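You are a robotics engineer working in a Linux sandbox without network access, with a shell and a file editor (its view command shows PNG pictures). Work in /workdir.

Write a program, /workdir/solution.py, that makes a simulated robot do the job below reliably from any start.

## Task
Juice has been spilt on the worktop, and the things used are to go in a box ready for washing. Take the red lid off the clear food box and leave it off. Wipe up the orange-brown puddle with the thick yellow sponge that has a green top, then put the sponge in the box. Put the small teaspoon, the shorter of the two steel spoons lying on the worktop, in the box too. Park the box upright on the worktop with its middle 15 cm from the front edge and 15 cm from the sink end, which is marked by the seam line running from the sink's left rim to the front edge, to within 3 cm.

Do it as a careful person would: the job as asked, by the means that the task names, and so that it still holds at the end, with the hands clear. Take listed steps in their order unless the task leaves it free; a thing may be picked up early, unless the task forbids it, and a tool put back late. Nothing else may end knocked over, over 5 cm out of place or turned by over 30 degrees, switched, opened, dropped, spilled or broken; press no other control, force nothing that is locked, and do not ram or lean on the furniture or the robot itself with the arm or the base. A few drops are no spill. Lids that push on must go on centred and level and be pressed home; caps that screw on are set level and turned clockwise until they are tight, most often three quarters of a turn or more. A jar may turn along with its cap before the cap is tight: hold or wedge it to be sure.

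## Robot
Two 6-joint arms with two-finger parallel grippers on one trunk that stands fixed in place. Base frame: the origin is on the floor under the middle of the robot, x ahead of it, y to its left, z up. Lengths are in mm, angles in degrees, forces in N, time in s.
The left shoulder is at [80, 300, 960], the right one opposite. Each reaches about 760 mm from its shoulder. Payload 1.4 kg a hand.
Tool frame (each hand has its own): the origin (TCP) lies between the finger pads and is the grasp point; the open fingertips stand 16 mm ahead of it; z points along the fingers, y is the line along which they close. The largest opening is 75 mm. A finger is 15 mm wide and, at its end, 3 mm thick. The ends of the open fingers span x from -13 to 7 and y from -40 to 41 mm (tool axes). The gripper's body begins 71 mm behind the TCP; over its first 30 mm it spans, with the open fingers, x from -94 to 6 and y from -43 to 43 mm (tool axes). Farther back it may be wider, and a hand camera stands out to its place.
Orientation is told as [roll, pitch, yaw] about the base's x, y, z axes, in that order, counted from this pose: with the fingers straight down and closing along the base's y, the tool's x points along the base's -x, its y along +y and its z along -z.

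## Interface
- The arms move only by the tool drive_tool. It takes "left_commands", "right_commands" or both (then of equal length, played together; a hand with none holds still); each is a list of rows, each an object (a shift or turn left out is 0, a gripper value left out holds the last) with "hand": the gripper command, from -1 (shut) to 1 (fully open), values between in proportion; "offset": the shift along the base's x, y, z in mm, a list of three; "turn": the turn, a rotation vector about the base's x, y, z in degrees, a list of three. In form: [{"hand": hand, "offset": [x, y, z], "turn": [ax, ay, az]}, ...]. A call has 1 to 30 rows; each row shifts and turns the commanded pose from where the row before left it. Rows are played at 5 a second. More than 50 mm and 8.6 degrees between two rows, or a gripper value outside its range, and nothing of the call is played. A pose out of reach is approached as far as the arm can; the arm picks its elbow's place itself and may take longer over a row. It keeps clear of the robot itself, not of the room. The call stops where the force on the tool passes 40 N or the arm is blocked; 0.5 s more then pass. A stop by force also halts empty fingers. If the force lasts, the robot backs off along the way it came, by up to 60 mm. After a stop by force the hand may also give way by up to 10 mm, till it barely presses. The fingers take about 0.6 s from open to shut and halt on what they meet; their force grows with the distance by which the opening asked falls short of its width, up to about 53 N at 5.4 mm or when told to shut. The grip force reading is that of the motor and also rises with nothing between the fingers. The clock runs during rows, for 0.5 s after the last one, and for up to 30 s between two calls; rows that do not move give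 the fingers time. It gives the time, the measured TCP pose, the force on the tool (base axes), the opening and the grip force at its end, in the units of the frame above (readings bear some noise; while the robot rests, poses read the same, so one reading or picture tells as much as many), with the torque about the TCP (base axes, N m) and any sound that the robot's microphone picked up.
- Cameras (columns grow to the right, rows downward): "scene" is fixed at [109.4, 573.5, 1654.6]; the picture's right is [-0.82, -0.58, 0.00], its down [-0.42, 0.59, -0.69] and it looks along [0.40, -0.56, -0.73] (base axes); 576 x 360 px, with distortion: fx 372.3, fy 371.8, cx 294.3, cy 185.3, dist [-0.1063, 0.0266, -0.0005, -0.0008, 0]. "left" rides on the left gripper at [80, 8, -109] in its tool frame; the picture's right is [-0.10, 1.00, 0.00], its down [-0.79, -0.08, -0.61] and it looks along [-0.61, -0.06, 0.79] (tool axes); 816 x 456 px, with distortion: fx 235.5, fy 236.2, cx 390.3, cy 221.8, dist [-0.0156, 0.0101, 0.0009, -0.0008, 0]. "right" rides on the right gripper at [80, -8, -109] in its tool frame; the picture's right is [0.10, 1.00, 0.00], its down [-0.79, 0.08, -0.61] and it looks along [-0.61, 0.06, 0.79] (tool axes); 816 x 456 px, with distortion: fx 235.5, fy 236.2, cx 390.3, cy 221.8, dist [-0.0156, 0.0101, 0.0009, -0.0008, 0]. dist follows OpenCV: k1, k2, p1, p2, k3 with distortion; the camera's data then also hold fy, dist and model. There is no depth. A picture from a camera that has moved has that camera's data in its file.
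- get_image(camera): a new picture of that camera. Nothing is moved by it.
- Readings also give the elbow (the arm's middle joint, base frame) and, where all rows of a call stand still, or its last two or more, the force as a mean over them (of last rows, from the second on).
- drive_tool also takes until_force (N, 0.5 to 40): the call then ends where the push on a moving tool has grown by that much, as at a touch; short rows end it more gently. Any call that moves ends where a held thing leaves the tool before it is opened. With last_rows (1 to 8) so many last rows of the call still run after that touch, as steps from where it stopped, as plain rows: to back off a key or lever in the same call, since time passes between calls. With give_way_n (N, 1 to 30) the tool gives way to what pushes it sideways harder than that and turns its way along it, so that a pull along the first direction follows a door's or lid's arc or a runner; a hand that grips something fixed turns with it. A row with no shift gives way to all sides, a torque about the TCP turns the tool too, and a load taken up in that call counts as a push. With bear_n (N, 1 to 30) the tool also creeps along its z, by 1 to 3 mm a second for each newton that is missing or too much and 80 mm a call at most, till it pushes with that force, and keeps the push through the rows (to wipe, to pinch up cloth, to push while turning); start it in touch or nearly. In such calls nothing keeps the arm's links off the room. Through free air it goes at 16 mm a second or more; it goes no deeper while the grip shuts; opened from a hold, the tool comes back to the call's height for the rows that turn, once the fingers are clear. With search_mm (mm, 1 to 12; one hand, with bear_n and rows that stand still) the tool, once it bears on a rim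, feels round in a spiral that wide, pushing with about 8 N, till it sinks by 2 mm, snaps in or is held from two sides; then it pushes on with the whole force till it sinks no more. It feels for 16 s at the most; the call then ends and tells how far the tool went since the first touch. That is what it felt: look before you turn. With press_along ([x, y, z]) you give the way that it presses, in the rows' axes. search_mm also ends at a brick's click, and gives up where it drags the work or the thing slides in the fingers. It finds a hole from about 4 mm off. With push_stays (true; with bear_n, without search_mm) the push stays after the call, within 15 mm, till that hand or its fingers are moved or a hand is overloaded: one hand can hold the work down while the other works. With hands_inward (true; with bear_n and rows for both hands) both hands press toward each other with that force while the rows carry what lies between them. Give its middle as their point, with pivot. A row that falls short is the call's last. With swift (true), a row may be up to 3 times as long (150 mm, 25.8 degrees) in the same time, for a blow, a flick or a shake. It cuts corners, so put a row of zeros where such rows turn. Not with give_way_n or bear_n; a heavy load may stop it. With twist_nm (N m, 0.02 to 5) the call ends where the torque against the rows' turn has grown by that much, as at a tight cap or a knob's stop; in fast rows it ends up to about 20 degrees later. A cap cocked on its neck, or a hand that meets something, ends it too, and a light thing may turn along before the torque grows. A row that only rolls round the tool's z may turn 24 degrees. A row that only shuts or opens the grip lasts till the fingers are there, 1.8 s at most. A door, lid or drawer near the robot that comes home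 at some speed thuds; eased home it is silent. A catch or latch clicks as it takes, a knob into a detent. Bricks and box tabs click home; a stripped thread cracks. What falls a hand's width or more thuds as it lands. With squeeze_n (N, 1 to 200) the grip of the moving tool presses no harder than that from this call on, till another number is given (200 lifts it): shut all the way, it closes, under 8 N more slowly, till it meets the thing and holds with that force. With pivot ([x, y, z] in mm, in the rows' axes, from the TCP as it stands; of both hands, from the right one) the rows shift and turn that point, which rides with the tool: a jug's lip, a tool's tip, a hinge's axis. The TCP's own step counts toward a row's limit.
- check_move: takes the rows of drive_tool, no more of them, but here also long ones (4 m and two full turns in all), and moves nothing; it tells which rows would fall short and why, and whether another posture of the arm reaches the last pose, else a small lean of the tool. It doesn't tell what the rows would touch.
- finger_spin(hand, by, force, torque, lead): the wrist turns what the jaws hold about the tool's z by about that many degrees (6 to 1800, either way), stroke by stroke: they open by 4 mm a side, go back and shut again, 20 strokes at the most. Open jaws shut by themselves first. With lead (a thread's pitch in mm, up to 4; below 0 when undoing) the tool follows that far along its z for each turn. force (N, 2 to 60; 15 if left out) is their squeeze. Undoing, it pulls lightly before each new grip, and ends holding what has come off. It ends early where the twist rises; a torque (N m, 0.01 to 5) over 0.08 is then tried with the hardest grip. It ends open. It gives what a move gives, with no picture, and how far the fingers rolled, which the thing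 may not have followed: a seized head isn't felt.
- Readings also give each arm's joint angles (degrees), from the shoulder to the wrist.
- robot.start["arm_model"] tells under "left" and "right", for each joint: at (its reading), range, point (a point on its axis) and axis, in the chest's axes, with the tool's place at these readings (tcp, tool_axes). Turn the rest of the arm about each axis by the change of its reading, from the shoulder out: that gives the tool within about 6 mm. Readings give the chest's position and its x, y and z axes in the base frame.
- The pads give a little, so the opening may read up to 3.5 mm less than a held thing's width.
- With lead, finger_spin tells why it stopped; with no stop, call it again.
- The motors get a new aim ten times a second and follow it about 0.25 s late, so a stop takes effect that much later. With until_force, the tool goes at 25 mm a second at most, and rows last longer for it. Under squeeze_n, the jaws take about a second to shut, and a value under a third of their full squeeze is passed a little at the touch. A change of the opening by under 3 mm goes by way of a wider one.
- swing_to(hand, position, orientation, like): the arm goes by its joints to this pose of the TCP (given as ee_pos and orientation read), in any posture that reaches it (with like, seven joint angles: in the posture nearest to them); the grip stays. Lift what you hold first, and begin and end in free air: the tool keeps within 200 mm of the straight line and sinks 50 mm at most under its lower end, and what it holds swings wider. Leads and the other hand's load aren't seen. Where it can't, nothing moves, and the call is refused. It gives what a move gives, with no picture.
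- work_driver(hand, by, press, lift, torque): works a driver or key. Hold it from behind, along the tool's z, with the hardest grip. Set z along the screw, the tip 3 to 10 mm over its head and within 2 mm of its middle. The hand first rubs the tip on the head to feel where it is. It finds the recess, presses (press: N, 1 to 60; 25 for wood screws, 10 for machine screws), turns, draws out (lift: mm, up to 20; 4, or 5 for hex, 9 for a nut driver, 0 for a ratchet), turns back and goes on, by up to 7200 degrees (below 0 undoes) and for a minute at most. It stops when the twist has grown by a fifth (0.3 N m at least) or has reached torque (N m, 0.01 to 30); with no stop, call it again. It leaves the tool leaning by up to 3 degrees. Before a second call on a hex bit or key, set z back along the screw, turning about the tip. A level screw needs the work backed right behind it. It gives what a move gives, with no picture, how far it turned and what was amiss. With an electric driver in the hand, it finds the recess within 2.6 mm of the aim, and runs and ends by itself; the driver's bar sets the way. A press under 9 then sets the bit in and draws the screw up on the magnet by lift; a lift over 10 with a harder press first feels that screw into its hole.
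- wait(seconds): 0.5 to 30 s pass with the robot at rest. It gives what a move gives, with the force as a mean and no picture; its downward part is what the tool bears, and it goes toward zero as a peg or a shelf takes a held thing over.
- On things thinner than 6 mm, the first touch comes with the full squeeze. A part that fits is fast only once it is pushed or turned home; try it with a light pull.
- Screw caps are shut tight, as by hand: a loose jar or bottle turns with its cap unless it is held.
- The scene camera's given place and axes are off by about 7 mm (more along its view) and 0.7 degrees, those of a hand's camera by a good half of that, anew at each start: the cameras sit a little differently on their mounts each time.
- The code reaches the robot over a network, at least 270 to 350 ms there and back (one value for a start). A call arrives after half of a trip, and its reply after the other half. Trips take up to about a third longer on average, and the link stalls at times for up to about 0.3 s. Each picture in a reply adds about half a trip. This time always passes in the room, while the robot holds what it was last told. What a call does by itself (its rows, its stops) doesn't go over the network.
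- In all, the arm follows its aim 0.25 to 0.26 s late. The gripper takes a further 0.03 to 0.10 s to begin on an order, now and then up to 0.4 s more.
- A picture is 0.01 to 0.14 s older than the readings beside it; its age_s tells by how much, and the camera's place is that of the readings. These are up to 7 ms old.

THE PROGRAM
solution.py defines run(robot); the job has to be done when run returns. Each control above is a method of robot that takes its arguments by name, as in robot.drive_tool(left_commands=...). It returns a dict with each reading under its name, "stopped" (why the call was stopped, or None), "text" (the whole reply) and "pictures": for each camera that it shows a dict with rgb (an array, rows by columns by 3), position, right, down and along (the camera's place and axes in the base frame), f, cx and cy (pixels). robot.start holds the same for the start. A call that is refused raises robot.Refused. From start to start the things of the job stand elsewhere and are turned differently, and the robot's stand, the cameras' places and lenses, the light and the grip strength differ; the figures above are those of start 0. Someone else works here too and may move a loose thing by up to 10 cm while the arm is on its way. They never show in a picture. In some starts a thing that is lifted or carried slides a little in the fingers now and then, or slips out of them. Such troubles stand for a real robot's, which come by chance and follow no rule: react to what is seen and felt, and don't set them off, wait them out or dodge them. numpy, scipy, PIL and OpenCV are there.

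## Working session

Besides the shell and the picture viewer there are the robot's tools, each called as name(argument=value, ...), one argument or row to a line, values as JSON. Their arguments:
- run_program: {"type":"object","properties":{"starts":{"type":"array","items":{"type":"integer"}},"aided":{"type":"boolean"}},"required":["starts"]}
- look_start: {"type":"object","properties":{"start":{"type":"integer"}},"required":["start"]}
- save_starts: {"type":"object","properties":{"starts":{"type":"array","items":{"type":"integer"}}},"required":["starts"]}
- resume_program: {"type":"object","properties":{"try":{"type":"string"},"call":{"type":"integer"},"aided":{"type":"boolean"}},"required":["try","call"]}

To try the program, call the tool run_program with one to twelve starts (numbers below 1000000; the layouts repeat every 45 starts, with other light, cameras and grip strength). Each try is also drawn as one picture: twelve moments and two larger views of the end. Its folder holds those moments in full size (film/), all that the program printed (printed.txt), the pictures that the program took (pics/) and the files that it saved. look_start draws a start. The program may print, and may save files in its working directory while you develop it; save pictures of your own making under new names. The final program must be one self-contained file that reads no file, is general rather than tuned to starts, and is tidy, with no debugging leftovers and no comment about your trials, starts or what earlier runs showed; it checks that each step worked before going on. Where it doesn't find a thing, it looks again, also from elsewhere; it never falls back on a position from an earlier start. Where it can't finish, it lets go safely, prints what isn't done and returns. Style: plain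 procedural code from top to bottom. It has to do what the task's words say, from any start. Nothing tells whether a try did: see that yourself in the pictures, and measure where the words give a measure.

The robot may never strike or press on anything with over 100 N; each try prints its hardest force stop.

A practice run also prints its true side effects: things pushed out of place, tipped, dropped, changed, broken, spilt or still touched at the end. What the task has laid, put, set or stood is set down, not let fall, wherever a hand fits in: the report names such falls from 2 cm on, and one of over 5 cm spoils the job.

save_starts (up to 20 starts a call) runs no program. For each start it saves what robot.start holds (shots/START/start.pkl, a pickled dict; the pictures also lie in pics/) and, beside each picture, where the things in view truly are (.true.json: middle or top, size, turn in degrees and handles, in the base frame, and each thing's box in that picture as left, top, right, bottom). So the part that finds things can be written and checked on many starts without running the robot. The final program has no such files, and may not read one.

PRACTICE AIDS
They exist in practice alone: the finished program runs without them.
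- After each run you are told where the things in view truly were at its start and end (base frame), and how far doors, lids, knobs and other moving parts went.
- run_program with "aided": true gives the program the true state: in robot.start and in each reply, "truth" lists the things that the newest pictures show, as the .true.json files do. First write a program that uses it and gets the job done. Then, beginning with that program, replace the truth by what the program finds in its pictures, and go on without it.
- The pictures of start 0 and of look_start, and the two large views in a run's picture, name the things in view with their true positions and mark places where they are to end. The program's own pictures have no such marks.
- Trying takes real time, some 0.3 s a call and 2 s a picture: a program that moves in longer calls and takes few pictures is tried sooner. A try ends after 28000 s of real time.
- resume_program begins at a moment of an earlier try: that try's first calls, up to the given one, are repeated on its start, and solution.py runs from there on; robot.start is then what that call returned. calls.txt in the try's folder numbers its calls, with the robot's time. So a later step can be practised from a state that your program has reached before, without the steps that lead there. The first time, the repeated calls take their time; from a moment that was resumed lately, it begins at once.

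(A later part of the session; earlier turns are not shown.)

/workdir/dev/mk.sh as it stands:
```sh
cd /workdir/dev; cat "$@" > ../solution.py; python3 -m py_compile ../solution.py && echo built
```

View /workdir/v/a.png

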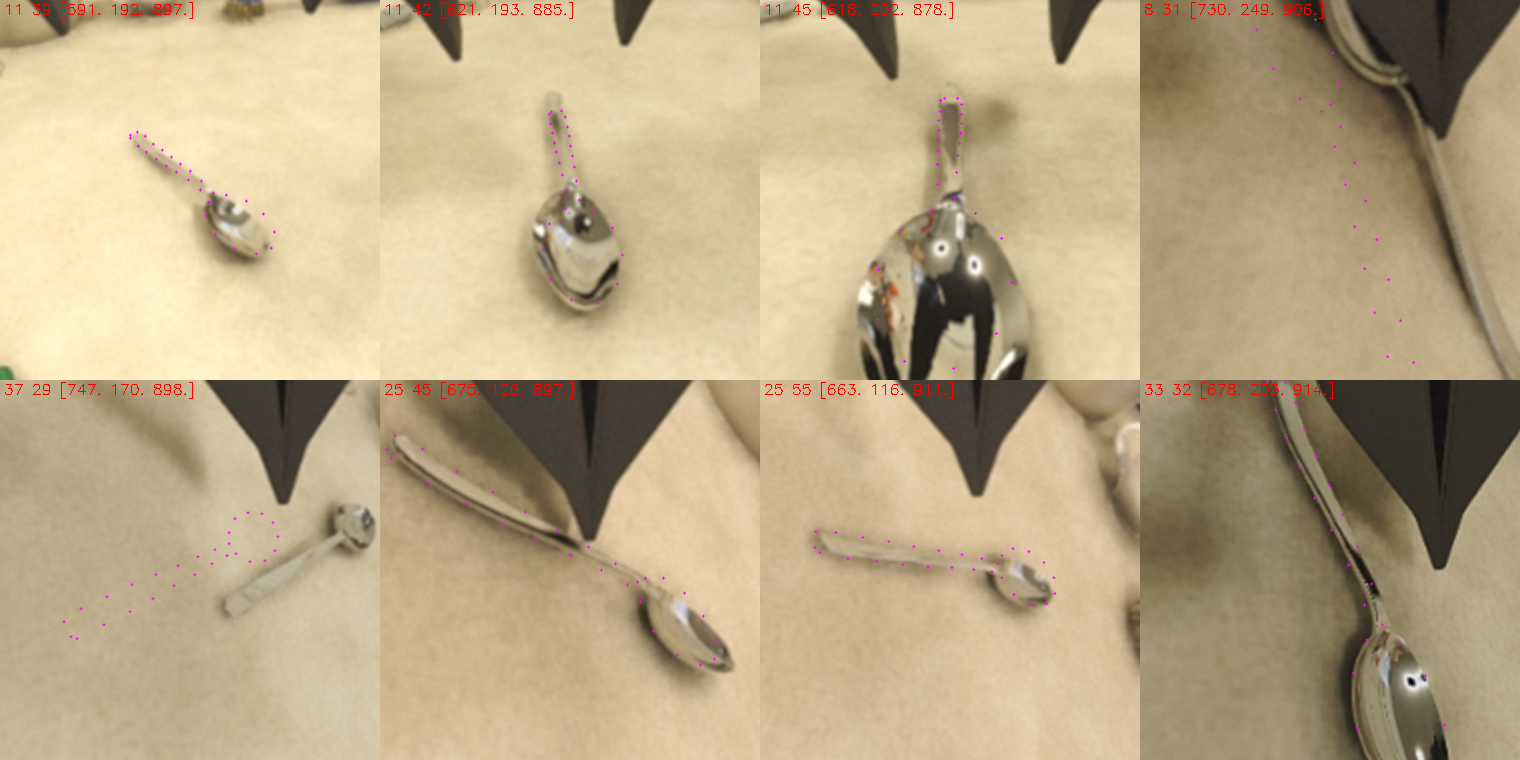

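```bash
cd /workdir/src; wc -l *.py; cat mk.sh; cat a_arm.py
```

```text
  221 a_arm.py
  282 b_pic.py
  239 c_see.py
  534 d_job.py
    8 ed.py
   14 lib.py
   17 sh.py
   14 sm.py
   18 sp.py
   10 t1.py
    5 t10.py
    7 t11.py
   11 t12.py
   11 t13.py
   16 t14.py
   20 t15.py
   11 t16.py
    9 t17.py
   21 t18.py
    6 t19.py
   10 t2.py
    9 t3.py
   17 t4.py
   10 t5.py
   10 t6.py
   11 t7.py
   23 t8.py
   18 t9.py
   62 z_dbg.py
 1644 total
cd /workdir/src; cat a_arm.py b_pic.py c_see.py d_job.py "$@" > ../solution.py; python3 -m py_compile ../solution.py && echo built
"""Open the food box, wipe up the juice, put the sponge and the teaspoon in the box and park it.

The arms are soft and their readings are a little off, so each hand is guided by its own camera.
A thing's place is a pair (middle, axes); its x axis runs along its long side.
"""
import re

import cv2
import numpy as np
from scipy.ndimage import map_coordinates
from scipy.optimize import least_squares
from scipy.spatial.transform import Rotation

TOP = 900.0
CLEAR = TOP + 130
UP = np.array([0.0, 0.0, 1.0])
STATE = {"aim": {}, "mount": {}, "twist": {}, "held": {}, "sounds": []}


# ---------------------------------------------------------------- geometry

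def turn(axis, degrees):
    return Rotation.from_rotvec(np.asarray(axis, float) * degrees, degrees=True).as_matrix()


def heading(degrees):
    return np.array([np.cos(np.radians(degrees)), np.sin(np.radians(degrees)), 0.0])


def yaw_of(axes):
    return np.degrees(np.arctan2(axes[1, 0], axes[0, 0]))


def slant(axes):
    return np.degrees(np.arccos(min(abs(axes[2, 2]), 1.0)))


def half_turn(degrees):
    """The same line's angle between -90 and 90 degrees."""
    return (degrees + 90) % 180 - 90


def apart(a, b):
    return np.hypot(*(np.asarray(a)[:2] - np.asarray(b)[:2]))


def holding(place, hold, offset=(0, 0, 0)):
    """The hand's pose for a hold that is given in a thing's own axes."""
    return place[0] + place[1] @ np.add(hold[0], offset), place[1] @ hold[1]


# ---------------------------------------------------------------- the arms

DOWN_POSE = np.diag([-1.0, 1.0, -1.0])
BASE = {"left": np.array([60.0, 300.0, 960.0]), "right": np.array([60.0, -300.0, 960.0])}
WRIST = np.array([-44.0, 0.0, -166.5])
SHOULDER, UPPER_ARM, FOREARM, WRIST_LINK, ELBOW_BEND = 20.0, 264.0, 252.2, 74.0, 13.8
STRETCH = 515.0
LOWEST, HIGHEST = np.array([-140, -80, 21, -86, -85, -116]), np.array([140, 116, 172, 86, 85, 116])
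STICTION = np.array([0.18, 0.62, 0.5, 0.3, 0.37, 0.32])
STIFFNESS = np.array([80.0, 80.0, 80.0, 11.0, 11.0, 11.0])


def hand_axes(azimuth, tilt, roll=0.0):
    """Fingers tilted from straight down toward the azimuth; with no roll the camera is underneath."""
    return turn(UP, azimuth) @ turn([0, 1, 0], -tilt) @ DOWN_POSE @ turn(UP, roll)


def bearing(side, p):
    x, y = np.asarray(p)[:2] - BASE[side][:2]
    return np.degrees(np.arctan2(y, x))


def inverse(side, p, axes):
    """The joint angles for a pose; beyond its reach, the hand stays short at the same height."""
    wrist = np.asarray(p) + axes @ WRIST - BASE[side]
    azimuth = np.degrees(np.arctan2(wrist[1], wrist[0]))
    out, along = heading(azimuth), axes[:, 2]
    yaw = np.degrees(np.arcsin(np.clip(along @ np.cross(UP, out), -1, 1)))
    pitch = np.arctan2(along @ out, along[2]) % (2 * np.pi)
    h = wrist[2] - WRIST_LINK * np.cos(pitch)
    r = min(wrist @ out - SHOULDER - WRIST_LINK * np.sin(pitch), np.sqrt(max(STRETCH ** 2 - h * h, 0)))
    bend = np.arccos(np.clip((r * r + h * h - UPPER_ARM ** 2 - FOREARM ** 2) / (2 * UPPER_ARM * FOREARM), -1, 1))
    lift = np.degrees(np.arctan2(r, h) - np.arctan2(FOREARM * np.sin(bend), UPPER_ARM + FOREARM * np.cos(bend)))
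    elbow = np.degrees(bend) + ELBOW_BEND
    x0 = out * np.cos(pitch) - UP * np.sin(pitch)
    roll = np.degrees(np.arctan2(axes[:, 0] @ np.cross(along, x0), axes[:, 0] @ x0))
    return np.array([azimuth, lift, elbow, np.degrees(pitch) - lift - elbow, yaw, roll])


def forward(side, q):
    out = heading(q[0])
    lift, fore, pitch, yaw, roll = np.radians([q[1], q[1] + q[2] - ELBOW_BEND, q[1] + q[2] + q[3], q[4], q[5]])
    links, angles = np.array([UPPER_ARM, FOREARM, WRIST_LINK]), np.array([lift, fore, pitch])
    wrist = BASE[side] + out * (SHOULDER + links @ np.sin(angles)) + UP * (links @ np.cos(angles))
    along = np.cos(yaw) * (out * np.sin(pitch) + UP * np.cos(pitch)) + np.cross(UP, out) * np.sin(yaw)
    x0 = out * np.cos(pitch) - UP * np.sin(pitch)
    x = x0 * np.cos(roll) + np.cross(along, x0) * np.sin(roll)
    axes = np.column_stack([x, np.cross(along, x), along])
    return wrist - axes @ WRIST, axes


def read_pose(side):
    axes = Rotation.from_euler("xyz", STATE["reply"][side + "_orientation"], degrees=True).as_matrix() @ DOWN_POSE
    return np.array(STATE["reply"][side + "_ee_pos"], float), axes


def pose(side):
    """The hand's pose, with the twist that its camera has shown between reading and room."""
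    p, axes = read_pose(side)
    return p, STATE["twist"][side] @ axes


def solve(side, p, axes):
    return inverse(side, p, STATE["twist"][side].T @ axes)


def reachable(side, p, axes, bend=14):
    q = solve(side, p, axes)
    return np.all(q > LOWEST + [2, 2, bend, 2, 2, 2]) and np.all(q < HIGHEST - 2)


def joints(side):
    return inverse(side, *read_pose(side))


def opening(side):
    return STATE["reply"][side + "_opening"]


def play(rows, **options):
    """Play rows of one hand or of both; a stop leaves the motors aiming at where the arms stand."""
    for first in range(0, max(map(len, rows.values())), 30):
        commands = {side + "_commands": rows[side][first:first + 30] for side in rows}
        reply = STATE["reply"] = STATE["robot"].drive_tool(**commands, **options)
        STATE["sounds"] += re.findall(r"\w+", " ".join(re.findall(r"^heard(.*)", reply["text"], re.M)))
        if reply["stopped"]:
            STATE["aim"].update({side: joints(side) for side in BASE})
            return False
    return True


def rows_between(side, start, end, count):
    poses = [forward(side, q) for q in np.linspace(start, end, count + 1)]
    return [{"offset": (p1 - p0).tolist(), "turn": Rotation.from_matrix(r1 @ r0.T).as_rotvec(degrees=True).tolist()}
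            for (p0, r0), (p1, r1) in zip(poses, poses[1:])]


def steer(paths, step, width=None):
    """Take the motors' aim of each hand through its list of joint angles, by about step mm a row."""
    rows = {side: [] for side in paths}
    for targets in zip(*paths.values()):
        legs = {side: (STATE["aim"][side], np.clip(q, LOWEST, HIGHEST)) for side, q in zip(paths, targets)}
        pace = max(max(np.linalg.norm(row["offset"]) / step, np.linalg.norm(row["turn"]) / min(7.5, step / 2))
                   for side in legs for row in rows_between(side, *legs[side], 12))
        for side in legs:
            rows[side] += rows_between(side, *legs[side], int(12 * pace) + 1)
            STATE["aim"][side] = legs[side][1]
    if width is not None:
        for side in rows:
            rows[side][0]["hand"] = width / 37.5 - 1
    return play(rows)


def loaded(side, q, force):
    """The aim at which the soft arm, standing at q, pushes with this force."""
    levers = np.array([forward(side, q + d)[0] - forward(side, q)[0] for d in 0.01 * np.eye(6)]) / np.radians(10)
    return q + np.degrees(levers @ np.asarray(force, float) / STIFFNESS)


def aims(side, poses, force=(0, 0, 0)):
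    """Joint aims that lead through the poses, each beyond its pose by the friction of the joints."""
    last, targets = joints(side), []
    lead = np.clip(STATE["aim"][side] - loaded(side, last, force), -STICTION, STICTION)
    for p, axes in poses:
        goal = solve(side, p, axes)
        lead = np.where(np.abs(goal - last) > 0.08, np.sign(goal - last) * STICTION, lead)
        targets.append(loaded(side, goal, force) + lead)
        last = goal
    return targets


def trace(side, poses, step=14.0, force=(0, 0, 0), width=None):
    return steer({side: aims(side, poses, force)}, step, width)


def push(side, q, force):
    return steer({side: [loaded(side, q, force)]}, 15.0)


def move(side, p, axes, step=35.0, tries=1, width=None):
    """Go to a pose in free air, and learn from where the arm comes to rest."""
    for attempt in range(tries):
        if attempt and np.linalg.norm(pose(side)[0] - p) < 1.5:
            break
        if not trace(side, [(p, axes)], step, width=width):
            return False
        STATE["aim"][side] = joints(side) + np.clip(STATE["aim"][side] - joints(side), -1.1 * STICTION, 1.1 * STICTION)
    return True


def travel(side, p, axes, width=None, height=CLEAR):
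    """Go to a pose by way of a height at which the hand clears what stands on the worktop."""
    here, hand = pose(side)
    if here[2] < height - 15 and not move(side, np.r_[here[:2], height], hand):
        return False
    if p[2] < height - 15 and not trace(side, [(np.r_[p[:2], height], axes)], 45.0, width=width):
        return False
    return move(side, p, axes, 45.0, width=width)


def rest(side):
    azimuth = 18 if side == "left" else -12
    travel(side, BASE[side] + 350 * heading(azimuth) + 130 * UP, hand_axes(azimuth, 28))


def grip(side, width, squeeze=200):
    for attempt in range(3):
        if play({side: [{"hand": width / 37.5 - 1}, {}]}, squeeze_n=squeeze):
            break
    return opening(side)
```

```bash
cd /workdir/src; cat b_pic.py; cat z_dbg.py
```

```text
# ---------------------------------------------------------------- pictures

FINGERTIPS = np.array([[7, -39.2, 15], [7, 39.2, 15.0]])
LENS = np.array([80.0, 0.0, -109.0])


def morph(mask, operation, size):
    return cv2.morphologyEx(mask.astype(np.uint8), operation, cv2.getStructuringElement(cv2.MORPH_ELLIPSE, (size, size))) > 0


def patches(mask, least):
    count, labels, stats, _ = cv2.connectedComponentsWithStats(mask.astype(np.uint8))
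    return [labels == i for i in 1 + np.argsort(-stats[1:, 4]) if stats[i, 4] >= least]


def union(masks, like):
    return np.any([np.zeros(like.shape, bool), *masks], axis=0)


def middle_pixel(mask):
    return np.argwhere(mask).mean(0)[::-1]


def camera(picture):
    """A camera's data with its picture's brightness and tints, counted from the room's pale surfaces."""
    rgb = cv2.GaussianBlur(picture["rgb"].astype(np.float32), (0, 0), 0.6)
    low, high = np.percentile(rgb[..., 1], [50, 90])
    rgb *= 200 / np.median(rgb[(rgb[..., 1] >= low) & (rgb[..., 1] <= high)], axis=0)
    r, g, b = cv2.split(np.log(rgb + 10))
    dark = morph((rgb.max(2) < 105) & (np.abs(r - g) < 0.22) & (np.abs(g - b + 0.1) < 0.3), cv2.MORPH_OPEN, 3)
    arms = union([patch for patch in patches(dark, 600) if patch[[0, -1]].any() or patch[:, [0, -1]].any()], dark)
    u, _, v = np.linalg.svd(np.array([picture["right"], picture["down"], picture["along"]], float).T)
    return {"grey": rgb.mean(2), "bright": rgb.max(2), "red": r - g, "yellow": g - b,
            "hidden": morph(morph(arms, cv2.MORPH_CLOSE, 7), cv2.MORPH_DILATE, 5),
            "R": u @ v, "t": np.array(picture["position"], float), "dist": np.array(picture.get("dist", np.zeros(5)), float),
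            "K": np.array([[picture["f"], 0, picture["cx"]], [0, picture.get("fy", picture["f"]), picture["cy"]], [0, 0, 1.0]])}


def undistort(cam, pixels):
    return cv2.undistortPoints(np.asarray(pixels, float).reshape(-1, 1, 2), cam["K"], cam["dist"]).reshape(-1, 2)


def rays(cam, pixels):
    flat = undistort(cam, pixels)
    d = np.c_[flat, np.ones(len(flat))] @ cam["R"].T
    return d / np.linalg.norm(d, axis=1)[:, None]


def on_plane(cam, pixel, z):
    d = rays(cam, pixel)[0]
    return cam["t"] + d * (z - cam["t"][2]) / min(d[2], -1e-3)


def project(cam, points):
    q = (np.asarray(points, float).reshape(-1, 3) - cam["t"]) @ cam["R"]
    x, y = np.clip(q[:, :2] / np.maximum(q[:, 2:], 1e-3), -2.5, 2.5).T
    r = x * x + y * y
    k1, k2, p1, p2, k3 = cam["dist"]
    g = 1 + r * (k1 + r * (k2 + r * k3))
    flat = np.c_[x * g + 2 * p1 * x * y + p2 * (r + 2 * x * x), y * g + p1 * (r + 2 * y * y) + 2 * p2 * x * y]
    return flat * np.diag(cam["K"])[:2] + cam["K"][:2, 2]


def sample(cam, field, points):
    """The picture's values at a table of points in space; not a number where they can't be seen."""
    pixels = project(cam, points).astype(np.float32).reshape(len(points), -1, 2)
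    return cv2.remap(np.where(cam["hidden"], np.nan, field).astype(np.float32), pixels, None, cv2.INTER_LINEAR, borderValue=np.nan)


def overhead(xs, ys, z=TOP):
    return np.stack(np.meshgrid(xs, ys, [z], indexing="ij"), -1)[:, :, 0]


def around(centre, reach, step, z=TOP):
    steps = np.arange(-reach, reach + 1, step)
    return overhead(centre[0] + steps, centre[1] + steps, z)


def silhouette(cam, points):
    mask = np.zeros(cam["grey"].shape, np.uint8)
    cv2.fillConvexPoly(mask, cv2.convexHull(project(cam, points).round().astype(np.int32)), 1)
    return mask > 0


def in_view(cam, shape, place):
    """Whether nearly all of a thing at this place would show in the picture."""
    return place is not None and np.isnan(sample(cam, cam["grey"], shape @ place[1].T + place[0])).mean() < 0.12


def slopes(cam):
    """The picture's sharp edges as complex numbers, in units of its grain; soft shadows are left out."""
    grey = np.log(cam["grey"] + 30)
    grey -= cv2.GaussianBlur(grey, (0, 0), 1.5)
    slope = cv2.Sobel(grey, -1, 1, 0) + 1j * cv2.Sobel(grey, -1, 0, 1)
    return slope / np.median(np.abs(slope[~cam["hidden"]]))


def glitter(cam):
    """Near 1 where the picture has sharp detail, near 0 on the plain worktop."""
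    grey = np.log(cam["grey"] + 30)
    slope = cv2.GaussianBlur(np.hypot(cv2.Sobel(grey, -1, 1, 0), cv2.Sobel(grey, -1, 0, 1)), (0, 0), 1.0)
    plain = np.percentile(slope[~cam["hidden"]], 30)
    return np.tanh(np.maximum(slope - 1.3 * plain, 0) / (2 * plain + 0.08))


def coloured(cam):
    return morph((np.abs(cam["yellow"]) > 0.2) | (np.abs(cam["red"]) > 0.13), cv2.MORPH_DILATE, 5)


def find_fingertips(cam, p, axes):
    """The pixels of the two open fingertips, by matching their outline."""
    grey = np.log(cam["bright"] + 15)
    shape = np.array([(-31, 35), (-21, 25), (-13, 15), (-8.7, 10), (-3.6, 3), (-2, 0.6), (0, 0), (2, 0.6), (3.3, 3),
                      (4.2, 6), (4.7, 10), (5, 15), (4.8, 25), (4.7, 35)])
    edge = np.vstack([np.linspace(a, b, 3, endpoint=False) for a, b in zip(shape, shape[1:])])
    tips = project(cam, p + FINGERTIPS @ axes.T)
    lean = 0.45 * np.arcsin((tips[1, 1] - tips[0, 1]) / np.linalg.norm(tips[1] - tips[0]))
    for k, sign in enumerate((1, -1)):
        outline = (edge * [sign, 1]) @ np.array([[np.cos(lean), np.sin(lean)], [-np.sin(lean), np.cos(lean)]])
        tangent = np.gradient(outline, axis=0)
        normal = 1.3 * sign * np.c_[tangent[:, 1], -tangent[:, 0]] / np.linalg.norm(tangent, axis=1)[:, None]
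        for span, step in ((16, 1), (1, 0.2)):
            d = np.arange(-span, span + 0.01, step)
            places = np.stack(np.meshgrid(d, d), -1).reshape(-1, 1, 2) + tips[k]
            outside, inside = (map_coordinates(grey, (places + outline + n).T[::-1], order=1) for n in (normal, -normal))
            tips[k] = places[np.minimum(outside - inside, 1.0).mean(0).argmax(), 0]
    return tips


def mount_error(cam, p, axes):
    """The shift of a hand's camera, in the tool's axes, that puts the fingertips where they are seen."""
    across = [np.eye(3) - np.outer(d, d) for d in rays(cam, find_fingertips(cam, p, axes))]
    known = np.concatenate([a @ tip for a, tip in zip(across, p + FINGERTIPS @ axes.T - cam["t"])] + [np.zeros(3)])
    return axes.T @ np.linalg.lstsq(np.vstack(across + [0.05 * np.eye(3)]), known, rcond=None)[0]


def level(cam):
    """The small turn that lays the picture's straight lines along the room's axes, and its doubt in degrees."""
    grey = cv2.createCLAHE(2.5, (8, 5)).apply(np.clip(cv2.GaussianBlur(cam["grey"], (0, 0), 0.5), 0, 255).astype(np.uint8))
    lines = cv2.createLineSegmentDetector().detect(grey)[0]
    lines = np.zeros((0, 4)) if lines is None else lines.reshape(-1, 4)
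    length = np.linalg.norm(lines[:, :2] - lines[:, 2:], axis=1)
    middle = np.clip(((lines[:, :2] + lines[:, 2:]) / 2).astype(int), 0, np.array(grey.shape[::-1]) - 1)
    keep = (length > 16) & ~morph(cam["hidden"], cv2.MORPH_DILATE, 5)[middle[:, 1], middle[:, 0]]
    if keep.sum() < 5:
        return np.eye(3), np.inf
    a, b, length = rays(cam, lines[keep, :2]), rays(cam, lines[keep, 2:]), length[keep]
    normals, middles = (v / np.linalg.norm(v, axis=1)[:, None] for v in (np.cross(a, b), a + b))
    twist, noise, index = np.eye(3), np.hypot(0.004, 0.35 / length), np.arange(len(length))
    for wide in (0.09, 0.07, 0.05, 0.035, 0.025, 0.015, 0.01, 0.005, 0.003, 0, 0):
        n = normals @ twist.T
        lever = np.sqrt(1.02 - (middles @ twist.T) ** 2)
        axis = np.abs(n / lever).argmin(1)
        error = (n / lever)[index, axis]
        slope = np.cross(n, np.eye(3)[axis]) / lever[index, axis][:, None]
        weight = (length / 30 if wide > 0.02 else 1) / ((1 + (error / np.hypot(wide, 2 * noise)) ** 2) * np.hypot(noise, wide / 3)) ** 2
        stiffness = slope.T @ (weight[:, None] * slope) + np.eye(3) / 0.05 ** 2
        pull = slope.T @ (weight * error) + Rotation.from_matrix(twist).as_rotvec() / 0.05 ** 2
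        twist = Rotation.from_rotvec(-np.linalg.solve(stiffness, pull)).as_matrix() @ twist
    return twist, np.degrees(np.linalg.eigvalsh(stiffness).min() ** -0.5)


def look(name):
    cam = camera(STATE["robot"].get_image(camera=name)["pictures"][name])
    twist, doubt = level(cam)
    if doubt < 0.3:
        STATE["twist"][name] = twist
    if name != "scene":
        p, axes = read_pose(name)
        cam["t"] = p + STATE["twist"][name] @ (cam["t"] + axes @ STATE["mount"][name] - p)
    cam["R"] = STATE["twist"][name] @ cam["R"]
    return cam


def peer(side, spot, height=210, swing=0, width=75):
    """Look at a spot of the worktop from above, so that it shows below the fingertips."""
    azimuth, views = bearing(side, spot) + swing, []
    for lower in (0, 25, 50):
        for tilt in range(15, 70, 5):
            axes, sight = hand_axes(azimuth, tilt), hand_axes(azimuth, tilt + 14)[:, 2]
            p = np.r_[spot[:2], TOP] + sight * (height - lower) / sight[2] - axes @ LENS
            views.append((np.r_[p[:2], max(p[2], CLEAR)], axes))
    views = [view for view in views if (view[0] - BASE[side]) @ heading(bearing(side, spot)) > 220]
    if views:
        travel(side, *next((view for view in views if reachable(side, *view, 30)), views[0]), width)
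    return look(side)


# ---------------------------------------------------------------- fitting shapes

def ring(length, width, radius, z):
    angle = np.radians(np.linspace(0, 90, 6) + 90 * np.arange(4)[:, None]).ravel()
    corners = np.repeat([(1, 1), (-1, 1), (-1, -1), (1, -1)], 6, axis=0) * [length / 2 - radius, width / 2 - radius]
    return np.c_[corners + radius * np.c_[np.cos(angle), np.sin(angle)], np.full(24, z)]


def rim(*size):
    """Closely spaced points round a ring, with their outward normals."""
    points = ring(*size)
    points = np.vstack([np.linspace(a, b, 1 + int(apart(a, b) / 9), endpoint=False) for a, b in zip(points, np.roll(points, -1, 0))])
    normals = np.cross(np.roll(points, -1, 0) - np.roll(points, 1, 0), UP)
    return points, normals / np.linalg.norm(normals, axis=1)[:, None]


def hull_distance(corners, points):
    hull = corners[cv2.convexHull(corners.astype(np.float32), returnPoints=False)[:, 0]]
    edge = np.roll(hull, -1, 0) - hull
    normal = np.c_[edge[:, 1], -edge[:, 0]] / np.maximum(np.linalg.norm(edge, axis=1), 1e-9)[:, None]
    return (points @ normal.T - (hull * normal).sum(1)).max(1)


def free_outline(cam, mask):
    """The pixels on a patch's convex outline that neither a gripper nor the picture's border cuts off."""
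    pixels = np.vstack([c[:, 0] for c in cv2.findContours(mask.astype(np.uint8), cv2.RETR_EXTERNAL, cv2.CHAIN_APPROX_NONE)[0]])
    flat = undistort(cam, pixels) * cam["K"][0, 0]
    hidden = morph(cam["hidden"], cv2.MORPH_DILATE, 3)
    hidden[:2] = hidden[-2:] = hidden[:, :2] = hidden[:, -2:] = True
    return pixels[(hull_distance(flat, flat) > -2) & ~hidden[pixels[:, 1], pixels[:, 0]]]


def settle(cam, shape, place, seen, give):
    """Shift and turn a convex shape till its outline runs through the seen points; gives its place and the gaps."""
    def gaps(v):
        corners = (shape @ (turn(v[3:], 1) @ place[1]).T + place[0] + v[:3] - cam["t"]) @ cam["R"]
        return hull_distance(corners[:, :2] / np.maximum(corners[:, 2:], 5), seen) * cam["K"][0, 0] + 0.7

    def misfit(v, slack):
        gap = gaps(v)
        return np.r_[gap / np.hypot(1, gap / slack) ** 0.7, 4.5 * v / give]

    v = np.zeros(6)
    for slack in (6, 1):
        v = least_squares(misfit, v, x_scale=[1, 1, 1, 0.5, 0.5, 0.5], max_nfev=25, args=(slack,)).x
    return (place[0] + v[:3], turn(v[3:], 1) @ place[1]), gaps(v)


def fit_shape(cam, parts, shape, place, give, filled=0.6):
    """Fit a shape to the patches near its place; give is the spread allowed, in mm and degrees."""
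    centre, axes = place
    near = morph(silhouette(cam, 1.35 * shape @ axes.T + centre), cv2.MORPH_DILATE, 21)
    parts = [patch for patch in parts if near[patch].mean() > 0.4]
    own = union([patch for patch in parts if patch.sum() > 0.15 * parts[0].sum()], near)
    outline = free_outline(cam, own) if own.any() else []
    drawn = silhouette(cam, shape @ axes.T + centre) & ~cam["hidden"]
    if len(outline) < 20 or not drawn.any():
        return 0.0, place
    seen = undistort(cam, outline[::1 + len(outline) // 150])
    off_centre = np.subtract(*rays(cam, [middle_pixel(own), middle_pixel(drawn)])) * np.linalg.norm(centre - cam["t"])
    fits = []
    for shift in (0, off_centre):
        place, gaps = settle(cam, shape, (centre + shift, axes), seen, give)
        drawn = silhouette(cam, shape @ place[1].T + place[0]) & ~cam["hidden"]
        fits.append((np.mean(np.abs(gaps) < 1.8) * min(1.0, (own & drawn).sum() / (filled * drawn.sum() + 1)), place))
        if fits[0][0] > 0.92:
            break
    return max(fits, key=lambda fit: fit[0])


def placed(points, poses):
    c, s = np.cos(np.radians(poses[:, 3:])), np.sin(np.radians(poses[:, 3:]))
    x, y, z = points.T
    return np.stack([c * x - s * y, s * x + c * y, z + 0 * c], -1) + poses[:, None, :3]


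def sweep(cam, score, place, spans, steps):
    """The best-scoring upright place on ever finer grids of x, y, z (along the line of sight) and yaw."""
    poses, steps, ways = np.array([[*place[0], yaw_of(place[1])]]), np.array(steps, float), np.eye(4)
    ways[2, :3] = (cam["t"] - place[0]) / max(cam["t"][2] - place[0][2], 50)
    for slack in (3.0, 2.0, 1.3, 1.0, 1.0):
        grid = np.meshgrid(*[np.arange(-(span // step), span // step + 1) * step for span, step in zip(spans, steps)])
        poses = (poses[:, None] + np.stack(grid, -1).reshape(-1, 4) @ ways).reshape(-1, 4)
        scores = np.concatenate([score(part, slack) for part in np.array_split(poses, 1 + len(poses) // 5000)])
        poses = poses[np.argsort(-scores)[:12]]
        spans = steps = steps / 1.8
    return scores.max(), (poses[0, :3], turn(UP, poses[0, 3]))


def best_of(fits, least):
    score, place = max(fits, key=lambda fit: fit[0], default=(0.0, None))
    return place if score > least else None


import pickle, os, copy, time
np.set_printoptions(precision=1, suppress=True, linewidth=220)
_N = [0, 0]
def _fmt(v):
    if isinstance(v, dict): return 'cam' if 'K' in v else str(list(v))
    if callable(v): return v.__name__
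    if isinstance(v, tuple) and len(v) == 2 and getattr(v[1], 'shape', 0) == (3, 3):
        return '(%s y%.0f s%.0f)' % (np.round(v[0]).astype(int).tolist(), yaw_of(v[1]), slant(v[1]))
    if isinstance(v, np.ndarray): return str(np.round(v, 0).astype(int).tolist()) if v.size <= 4 else 'arr%s' % (v.shape,)
    if isinstance(v, (tuple, list)): return '[' + ','.join(_fmt(x) for x in v[:4]) + ']'
    if isinstance(v, float): return '%.2f' % v
    return str(v)
def _log(text):
    with open('log.txt', 'a') as f: f.write('%3d %5.0f %s%s\n' % (_N[0], STATE['reply']['time'] if 'reply' in STATE else 0, '  ' * _N[1], text))
def _wrap(name, enter):
    f = globals()[name]
    def g(*a, **k):
        if enter:
            _log('> %s(%s)' % (name, ', '.join(_fmt(x) for x in a))); _N[1] += 1
            pickle.dump(({k: v for k, v in STATE.items() if k not in ('robot', 'reply')}, [x for x in a if not callable(x)]), open('st_%03d_%s.pkl' % (_N[0], name), 'wb'))
        try: r = f(*a, **k)
        finally: _N[1] -= enter
        if name == 'fit_box' and k == {} and a[2] not in (8,) and not STATE.get('dbgfit'): return r
        if name == 'fit_box': STATE['dbgfit'] = a[2] == 8
        if not enter or r is not None: _log('%s -> %s' % (name, _fmt(r)))
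        return r
    g.__name__ = name; globals()[name] = g
for _n in 'take_lid_off pinch_lid pop_lid slide_shut_box peel_lid shift_lid lay_lid_aside put_box slide_box park_box take_sponge topple_sponge drag wipe wipe_puddle load_sponge take_spoon load_spoon let_go'.split():
    if _n in globals(): _wrap(_n, 1)
for _n in 'see_marks see_puddle see_juice see_lid track_lid track_tipped_lid see_sponge track_sponge see_box track_box fit_box see_spoon track_spoon see_room_for_lid see_load spoon_hold'.split():
    if _n in globals(): _wrap(_n, 0)
_best_of, _play, _look, _grip, _camera = best_of, play, look, grip, camera
def best_of(fits, least):
    fits = list(fits)
    if fits and least not in (0.9, 0.85): _log('      score %.2f' % max(f[0] for f in fits))
    return _best_of(fits, least)
def play(rows, **options):
    ok = _play(rows, **options)
    for l in STATE['reply']['text'].split('\n'):
        if l.startswith(('heard', 'stopped')): _log('!! %s %s' % (list(rows), l[:170]))
    return ok
def grip(side, width, squeeze=200):
    r = _grip(side, width, squeeze); _log('grip %s %s -> %.1f f%.1f at %s' % (side, width, r, STATE['reply'][side + '_gripper_force'], _fmt(pose(side)[0]))); return r
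def look(name):
    cam = _look(name); T = {t['name']: t for t in _LAST[0].get('truth', [])}
    pickle.dump(dict(R=cam['R'], t=cam['t'], name=name, truth=T, corner=STATE.get('corner'), box=STATE.get('box')), open('cam_%03d.pkl' % _N[0], 'wb'))
    _log('look %s %s  %s' % (name, _fmt(pose(name)[0]) if name != 'scene' else '', ' '.join('%s%s y%s t%s' % (n[:5], [int(x) for x in T[n]['centre']], T[n].get('yaw', ''), T[n].get('tilt', '')) for n in ('lid', 'food box', 'sponge', 'teaspoon') if n in T)))
    return cam
_LAST = [None]
class _Counted:
    def __init__(self, robot): self.r = robot; self.start = robot.start; self.Refused = robot.Refused
    def __getattr__(self, name):
        def call(**k):
            _N[0] += 1; _LAST[0] = getattr(self.r, name)(**k); return _LAST[0]
        return call
_run = run
def run(robot):
    _run(_Counted(robot))
def restore(robot, path):
    state, args = pickle.load(open(path, 'rb')); STATE.update(state); STATE.update(robot=_Counted(robot), reply=robot.start); _N[0] = int(os.path.basename(path).split('_')[1]); return args
```

```bash
cd /workdir/src; cat c_see.py
```

```text
# ---------------------------------------------------------------- finding things

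LID = np.vstack([ring(171, 98, 30, -9.5), ring(171, 98, 30, 4), ring(166, 93, 27, 8.5), ring(172, 44, 1, -18), ring(172, 44, 1, 3)])
SPONGE = np.vstack([ring(90, 60, 6, -15.5), ring(90, 60, 6, 15.5)])
BOX = np.vstack([ring(162, 90, 30, 30), ring(138, 70, 18, -30)])


def within_reach(p):
    return min(apart(p, BASE[side]) for side in BASE) < 850


def see_marks(cam):
    """Where the seam by the sink meets the worktop's front edge."""
    xs, ys = np.arange(200.0, 600), np.arange(-560.0, 260)
    grey = np.ma.masked_invalid(sample(cam, np.log(cam["grey"] + 10), overhead(xs, ys)))
    rise = (grey[4:] - grey[:-4])[:, ys > -250]
    steps = np.ma.median(rise, axis=1).filled(0) * (rise.count(1) > 200)
    first = steps.argmax()
    if steps[first] < 0.12:
        return None
    edge = first + 2 + max(i for i in range(25) if steps[first + i:][:1].sum() >= 0.3 * steps[first] and steps[first + i] == steps[first + i:][:3].max())
    strip = grey[edge + 8:edge + 85]
    dip = np.ma.minimum(strip[:, :-8], strip[:, 8:]) - strip[:, 4:-4]
    depth = np.ma.median(dip, axis=0).filled(0) * (dip.count(0) > 35)
    seam = depth.argmax() + 4
    sink = sample(cam, glitter(cam), overhead(xs[edge] + np.arange(90.0, 135), ys[seam] + np.arange(-70.0, 0)))
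    if depth.max() < 0.015 or np.nan_to_num(sink).max(0).mean() < 0.6:
        return None
    return np.array([xs[edge], ys[seam], TOP])


def see_juice(cam, centre, reach, least):
    """The points of each patch of juice round a place, largest first."""
    grid = around(centre, reach, 1.5)
    red, yellow, bright = (sample(cam, cam[name], grid) for name in ("red", "yellow", "bright"))
    juice = (yellow > 0.19) & (red > 0.4 * yellow) & (red < 1.1 * yellow) & (bright > 135) & (grid[..., 0] > STATE["corner"][0] + 10)
    return [grid[patch] for patch in patches(juice, least / 2.25)]


def see_puddle(cam):
    """The middle of the puddle and its points, if it lies wholly in view."""
    for points in see_juice(cam, STATE["corner"] + [200, 300, 0], 290, 1500)[:1]:
        grid = around(points.mean(0), 0.55 * np.ptp(points, axis=0).max(), 3)
        if np.isnan(sample(cam, cam["grey"], grid)).mean() < 0.03:
            return points.mean(0), points
    return None


def lid_patches(cam):
    return patches((cam["red"] > 0.22) & (cam["yellow"] < 0.42 * cam["red"]) & (cam["bright"] > 60) & ~cam["hidden"], 50)


def track_lid(cam, place, give=(60, 60, 20, 0.7, 0.7, 30)):
    return best_of([fit_shape(cam, lid_patches(cam), LID, place, give)], 0.6)


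def track_lid_edge(cam, place):
    """Seen square from the side, the lid hardly shows how it is turned."""
    return track_lid(cam, place, (60, 60, 20, 3, 3, 2))


def track_tipped_lid(cam, place):
    """From beneath the box, only a strip of the lid shows."""
    return best_of([fit_shape(cam, lid_patches(cam), LID, place, (20, 20, 15, 2, 2, 4), 0.08)], 0.6)


def see_lid(cam):
    """The red lid: on the box, on the worktop, or on edge where the box lies on its side."""
    parts, fits = lid_patches(cam), []
    for patch in parts[:2]:
        for z, lean, count in ((59, 0, 4), (13, 0, 4), (50, 78, 8)):
            seed = on_plane(cam, middle_pixel(patch), TOP + z)
            if within_reach(seed) and not best_of(fits, 0.9):
                fits += [fit_shape(cam, parts, LID, (seed, turn(UP, 45 * k) @ turn([1, 0, 0], -lean)), (60, 60, 8, 2, 2, 30)) for k in range(count)]
    place = best_of(fits, 0.7)
    if not in_view(cam, LID, place):
        return None
    if slant(place[1]) < 45:
        return place[0], turn(UP, half_turn(yaw_of(place[1])) - yaw_of(place[1])) @ place[1]
    return place


def sponge_colours(cam):
    green = (cam["red"] < -0.13) & (cam["yellow"] > -0.13) & ~cam["hidden"]
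    return green, (cam["yellow"] > 0.36) & (cam["red"] < 0.36 * cam["yellow"]) & ~green & ~cam["hidden"]


def fit_sponge(cam, parts, place, give):
    """Fit the sponge's outline, and score how well its green and yellow layers match; z points to the green one."""
    score, (centre, axes) = fit_shape(cam, parts, SPONGE, place, give)
    green, yellow = sponge_colours(cam)
    fits = []
    for axes in (axes, axes * [1, -1, -1]):
        top, foam = (silhouette(cam, np.clip(SPONGE, [-45, -30, low], [45, 30, high]) @ axes.T + centre) & ~cam["hidden"]
                     for low, high in ((7, 16), (-16, 7)))
        top, foam = (top, foam & ~top) if (cam["t"] - centre) @ axes[:, 2] > 7 else (top & ~foam, foam)
        match = min((top & green).sum() / (top.sum() + 1), (foam & yellow).sum() / (foam.sum() + 1))
        fits.append((score * match ** 0.5, (centre, axes)))
    return max(fits, key=lambda fit: fit[0])


def sponge_patches(cam):
    green, yellow = sponge_colours(cam)
    return patches(morph(green | yellow, cv2.MORPH_CLOSE, 3), 40)


def track_sponge(cam, place):
    return best_of([fit_sponge(cam, sponge_patches(cam), place, (40, 40, 10, 0.7, 0.7, 30))], 0.55)


def see_sponge(cam):
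    """The yellow and green sponge: lying flat, or else on a side, on an end or leaning."""
    (green, yellow), parts, fits = sponge_colours(cam), sponge_patches(cam), []
    for patch in [patch for patch in parts if min(green[patch].mean(), yellow[patch].mean()) > 0.04][:3]:
        for z, lie, lean in ((16, np.eye(3), 0.7), (30, turn([1, 0, 0], 90), 0.7), (45, turn([0, 1, 0], 90), 0.7), (40, turn([0, 1, 0], 60), 30)):
            seed = on_plane(cam, middle_pixel(patch), TOP + z)
            if within_reach(seed) and not best_of(fits, 0.85):
                fits += [fit_sponge(cam, parts, (seed, turn(UP, yaw) @ lie), (40, 40, 8, lean, lean, 30)) for yaw in range(0, 180 if lean < 1 else 360, 45)]
    place = best_of(fits, 0.6)
    return place if in_view(cam, SPONGE, place) else None


def fit_box(cam, place, reach, swing):
    """The clear box shows as an outline inside which the worktop looks less yellow."""
    points, normals = (np.vstack(parts) for parts in zip(rim(162, 90, 30, 27), rim(138, 70, 18, -28)))
    field = np.where(coloured(cam), np.nan, cam["yellow"])

    def score(poses, slack):
        outside, inside = (sample(cam, field, placed(points + way * slack * normals, poses)) for way in (2.2, -2.2))
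        return np.nan_to_num(np.tanh((outside - inside) / 0.04)).mean(1) - ((poses[:, 2] - place[0][2]) / 70) ** 2

    return sweep(cam, score, place, (reach, reach, 8, swing), (8, 8, 8, 6))


def track_box(cam, place):
    return best_of([fit_box(cam, place, 24, 12)], 0.16)


def see_box(cam):
    centre, axes = STATE["box"]
    return best_of([fit_box(cam, (np.r_[centre[:2], TOP + 33], axes), 120, 48)], 0.2)


def see_load(cam, box):
    """The square millimetres of the sponge's top that show in the box, and those that the teaspoon covers."""
    green = sample(cam, sponge_colours(cam)[0], overhead(np.arange(-70.0, 71), np.arange(-34.0, 35), 6) @ box[1].T + box[0]) > 0.5
    top = np.zeros(green.shape, np.uint8)
    if green.any():
        cv2.fillConvexPoly(top, cv2.convexHull(np.argwhere(green)[:, ::-1].astype(np.int32)), 1)
    return green.sum(), (morph(top, cv2.MORPH_ERODE, 7) & ~green).sum()


def spoon_outline():
    """Points round the teaspoon, whose x axis points to its bowl, counted from the worktop under its middle."""
    x, angle = np.linspace(-68, 22, 16), np.radians(np.linspace(-165, 165, 20))
    side = np.c_[x, np.interp(x, [-40, 22], [4.6, 2.3]), np.interp(x, [-55, -30, 0, 15, 25], [2.5, 5.5, 11, 12, 11])]
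    bowl = np.c_[47 + 23 * np.cos(angle), 14.5 * np.sin(angle), np.full(20, 10)]
    return np.vstack([side * [1, -1, 1], bowl, side[::-1], [[-70, y, 2.5] for y in (3, 0, -3)]])


def fit_spoon(cam, place):
    """Lay the teaspoon's outline along the picture's sharp edges; soft ones are shadows."""
    slope, scale = slopes(cam), cam["K"][0, 0] / np.linalg.norm(cam["t"] - place[0])
    grain = slope ** 2 / (np.abs(slope) ** 2 + 10)

    def score(poses, slack):
        points = placed(spoon_outline(), poses)
        way = np.gradient((project(cam, points) @ [1, 1j]).reshape(len(poses), -1), axis=1) ** 2
        real, imag = (sample(cam, cv2.GaussianBlur(part, (0, 0), 0.5 * slack * scale), points) for part in (grain.real, grain.imag))
        edges = np.nan_to_num(-(real * way.real + imag * way.imag) / (np.abs(way) + 1e-9), nan=0.15)
        return edges.mean(1) - ((poses[:, 2] - place[0][2]) / 70) ** 2

    return sweep(cam, score, place, (18, 18, 12, 12), (3, 3, 6, 3))


def track_spoon(cam, place):
    return best_of([fit_spoon(cam, place)], 0.22)


def spoon_at(cam, detail, bowl):
    """How much like a spoon with its bowl here the picture looks; with that spoon's place and its length."""
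    axis = np.c_[np.arange(-200.0, 80, 2), np.zeros(140), np.interp(np.arange(-200, 80, 2), [-100, -40], [2.5, 10])]
    handle, halo = axis[48:80:3], np.array([42 * heading(angle) for angle in range(-140, 141, 20)])
    poses = np.array([[bowl[0] + x, bowl[1] + y, TOP, yaw] for yaw in range(0, 360, 2) for x in (-3, 3) for y in (-3, 3)])
    parts = (handle[:5], handle[5:], handle + [0, 20, 0], handle - [0, 20, 0], halo)
    end, neck, left, right, halo = (np.nan_to_num(sample(cam, detail, placed(part, poses)), nan=0.4).mean(1) for part in parts)
    scores = np.minimum(end, neck) - (left + right + halo) / 2
    best = poses[[scores.argmax()]]
    lines = np.vstack([placed(axis + [0, y, 0], best) for y in (-3, 0, 3)])
    plain = np.flatnonzero(np.nan_to_num(sample(cam, detail, lines), nan=1).max(0) < 0.45)
    tail, tip = lines[1, [max(plain[plain < 52], default=0), min(plain[plain > 100], default=-1)]]
    length = apart(tail, tip) * (1 - 6 / max(apart(*project(cam, [tail, tip])), 7))
    sides = np.vstack([placed(handle + [0, y, 0], best) for y in (-20, 20)])
    step = np.ptp(np.nan_to_num(sample(cam, np.log(cam["grey"] + 30) + cam["red"], sides), nan=5.2).mean(1))
    return scores.max() - 1.5 * step, (np.r_[(tail + tip)[:2] / 2, TOP], turn(UP, best[0, 3])), length


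def see_spoon(cam):
    """Try each glittering spot of the worktop as the bowl of a spoon that has the teaspoon's length."""
    grid = overhead(STATE["corner"][0] + np.arange(10, 520, 2), STATE["corner"][1] + np.arange(80, 770, 2), TOP + 8)
    centre, axes = track_box(cam, STATE["box"]) or STATE["box"]
    detail = np.tanh(np.maximum(cv2.GaussianBlur(np.abs(slopes(cam)), (0, 0), 1.0) - 1.2, 0) / 1.5)
    detail *= ~morph(silhouette(cam, BOX @ axes.T + centre), cv2.MORPH_DILATE, 7)
    spots = cv2.GaussianBlur(np.nan_to_num(sample(cam, detail, grid)), (0, 0), 5)
    steep = cam["t"][2] - TOP > 0.4 * np.linalg.norm(grid - cam["t"], axis=2)
    bowls = grid[(spots == cv2.dilate(spots, np.ones((15, 15)))) & (spots > 0.65) & steep]
    spoons = [spoon_at(cam, detail, bowl) for bowl in bowls]
    place = best_of([(score, place) for score, place, length in spoons if 125 < length < 170], 0.55)
    return track_spoon(cam, place) if in_view(cam, spoon_outline(), place) else None


def see_room_for_lid(cam):
    """The clearest place for the lid and the hand that lays it, well to the left of the work."""
    corner, step = STATE["corner"], 5.0
    grid = overhead(corner[0] + np.arange(-100, 400, step), corner[1] + np.arange(400, 1150, step))
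    taken = ~(sample(cam, np.maximum(glitter(cam), coloured(cam)), grid) < 0.6) & (grid[..., 0] > corner[0] + 12)
    room = step * cv2.distanceTransform((~morph(taken, cv2.MORPH_OPEN, 2)).astype(np.uint8), cv2.DIST_L2, 3)
    needed = np.vstack([rim(171, 98, 30, 0)[0], rim(110, 40, 10, 0)[0], [[-70, -65, 0]]])
    poses = np.array([[corner[0] + x, corner[1] + y, TOP + 13, 0] for x in range(115, 220, 10) for y in range(700, 1000, 5)])
    cells = ((placed(needed, poses) - grid[0, 0])[..., :2] / step).T
    scores = np.minimum(map_coordinates(room, cells, order=1).min(0), 22) - 0.01 * (poses[:, 1] - corner[1] - 700)
    places = [(p[:3], turn(UP, p[3])) for p in poses]
    return best_of([fit for fit in zip(scores, places) if reachable("left", *holding(fit[1], LID_LAY, (-40, -25, 0)))], 12)


def find(name, side, see, spot, width=75):
    """Look for a thing at a spot, then from elsewhere and all round it, also by the other cameras."""
    views = [((0, 0), 210, 0), ((0, 0), 260, -25), ((0, 0), 260, 25), ((-110, 0), 210, 0), ((90, 0), 210, 0),
             ((0, 120), 210, 0), ((0, -120), 210, 0), ((-100, 120), 240, 0), ((-100, -120), 240, 0)]
    for number, (shift, height, swing) in enumerate(views):
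        found = see(peer(side, spot[:2] + shift, height, swing, width))
        if found is not None:
            return found
        if number == 1 and name in ("lid", "sponge", "teaspoon"):
            hints = [see(look(other)) for other in ("scene", *BASE) if other != side]
            spot = next((hint[0] for hint in hints if hint), spot)
    raise RuntimeError("the " + name + " was not found")
```

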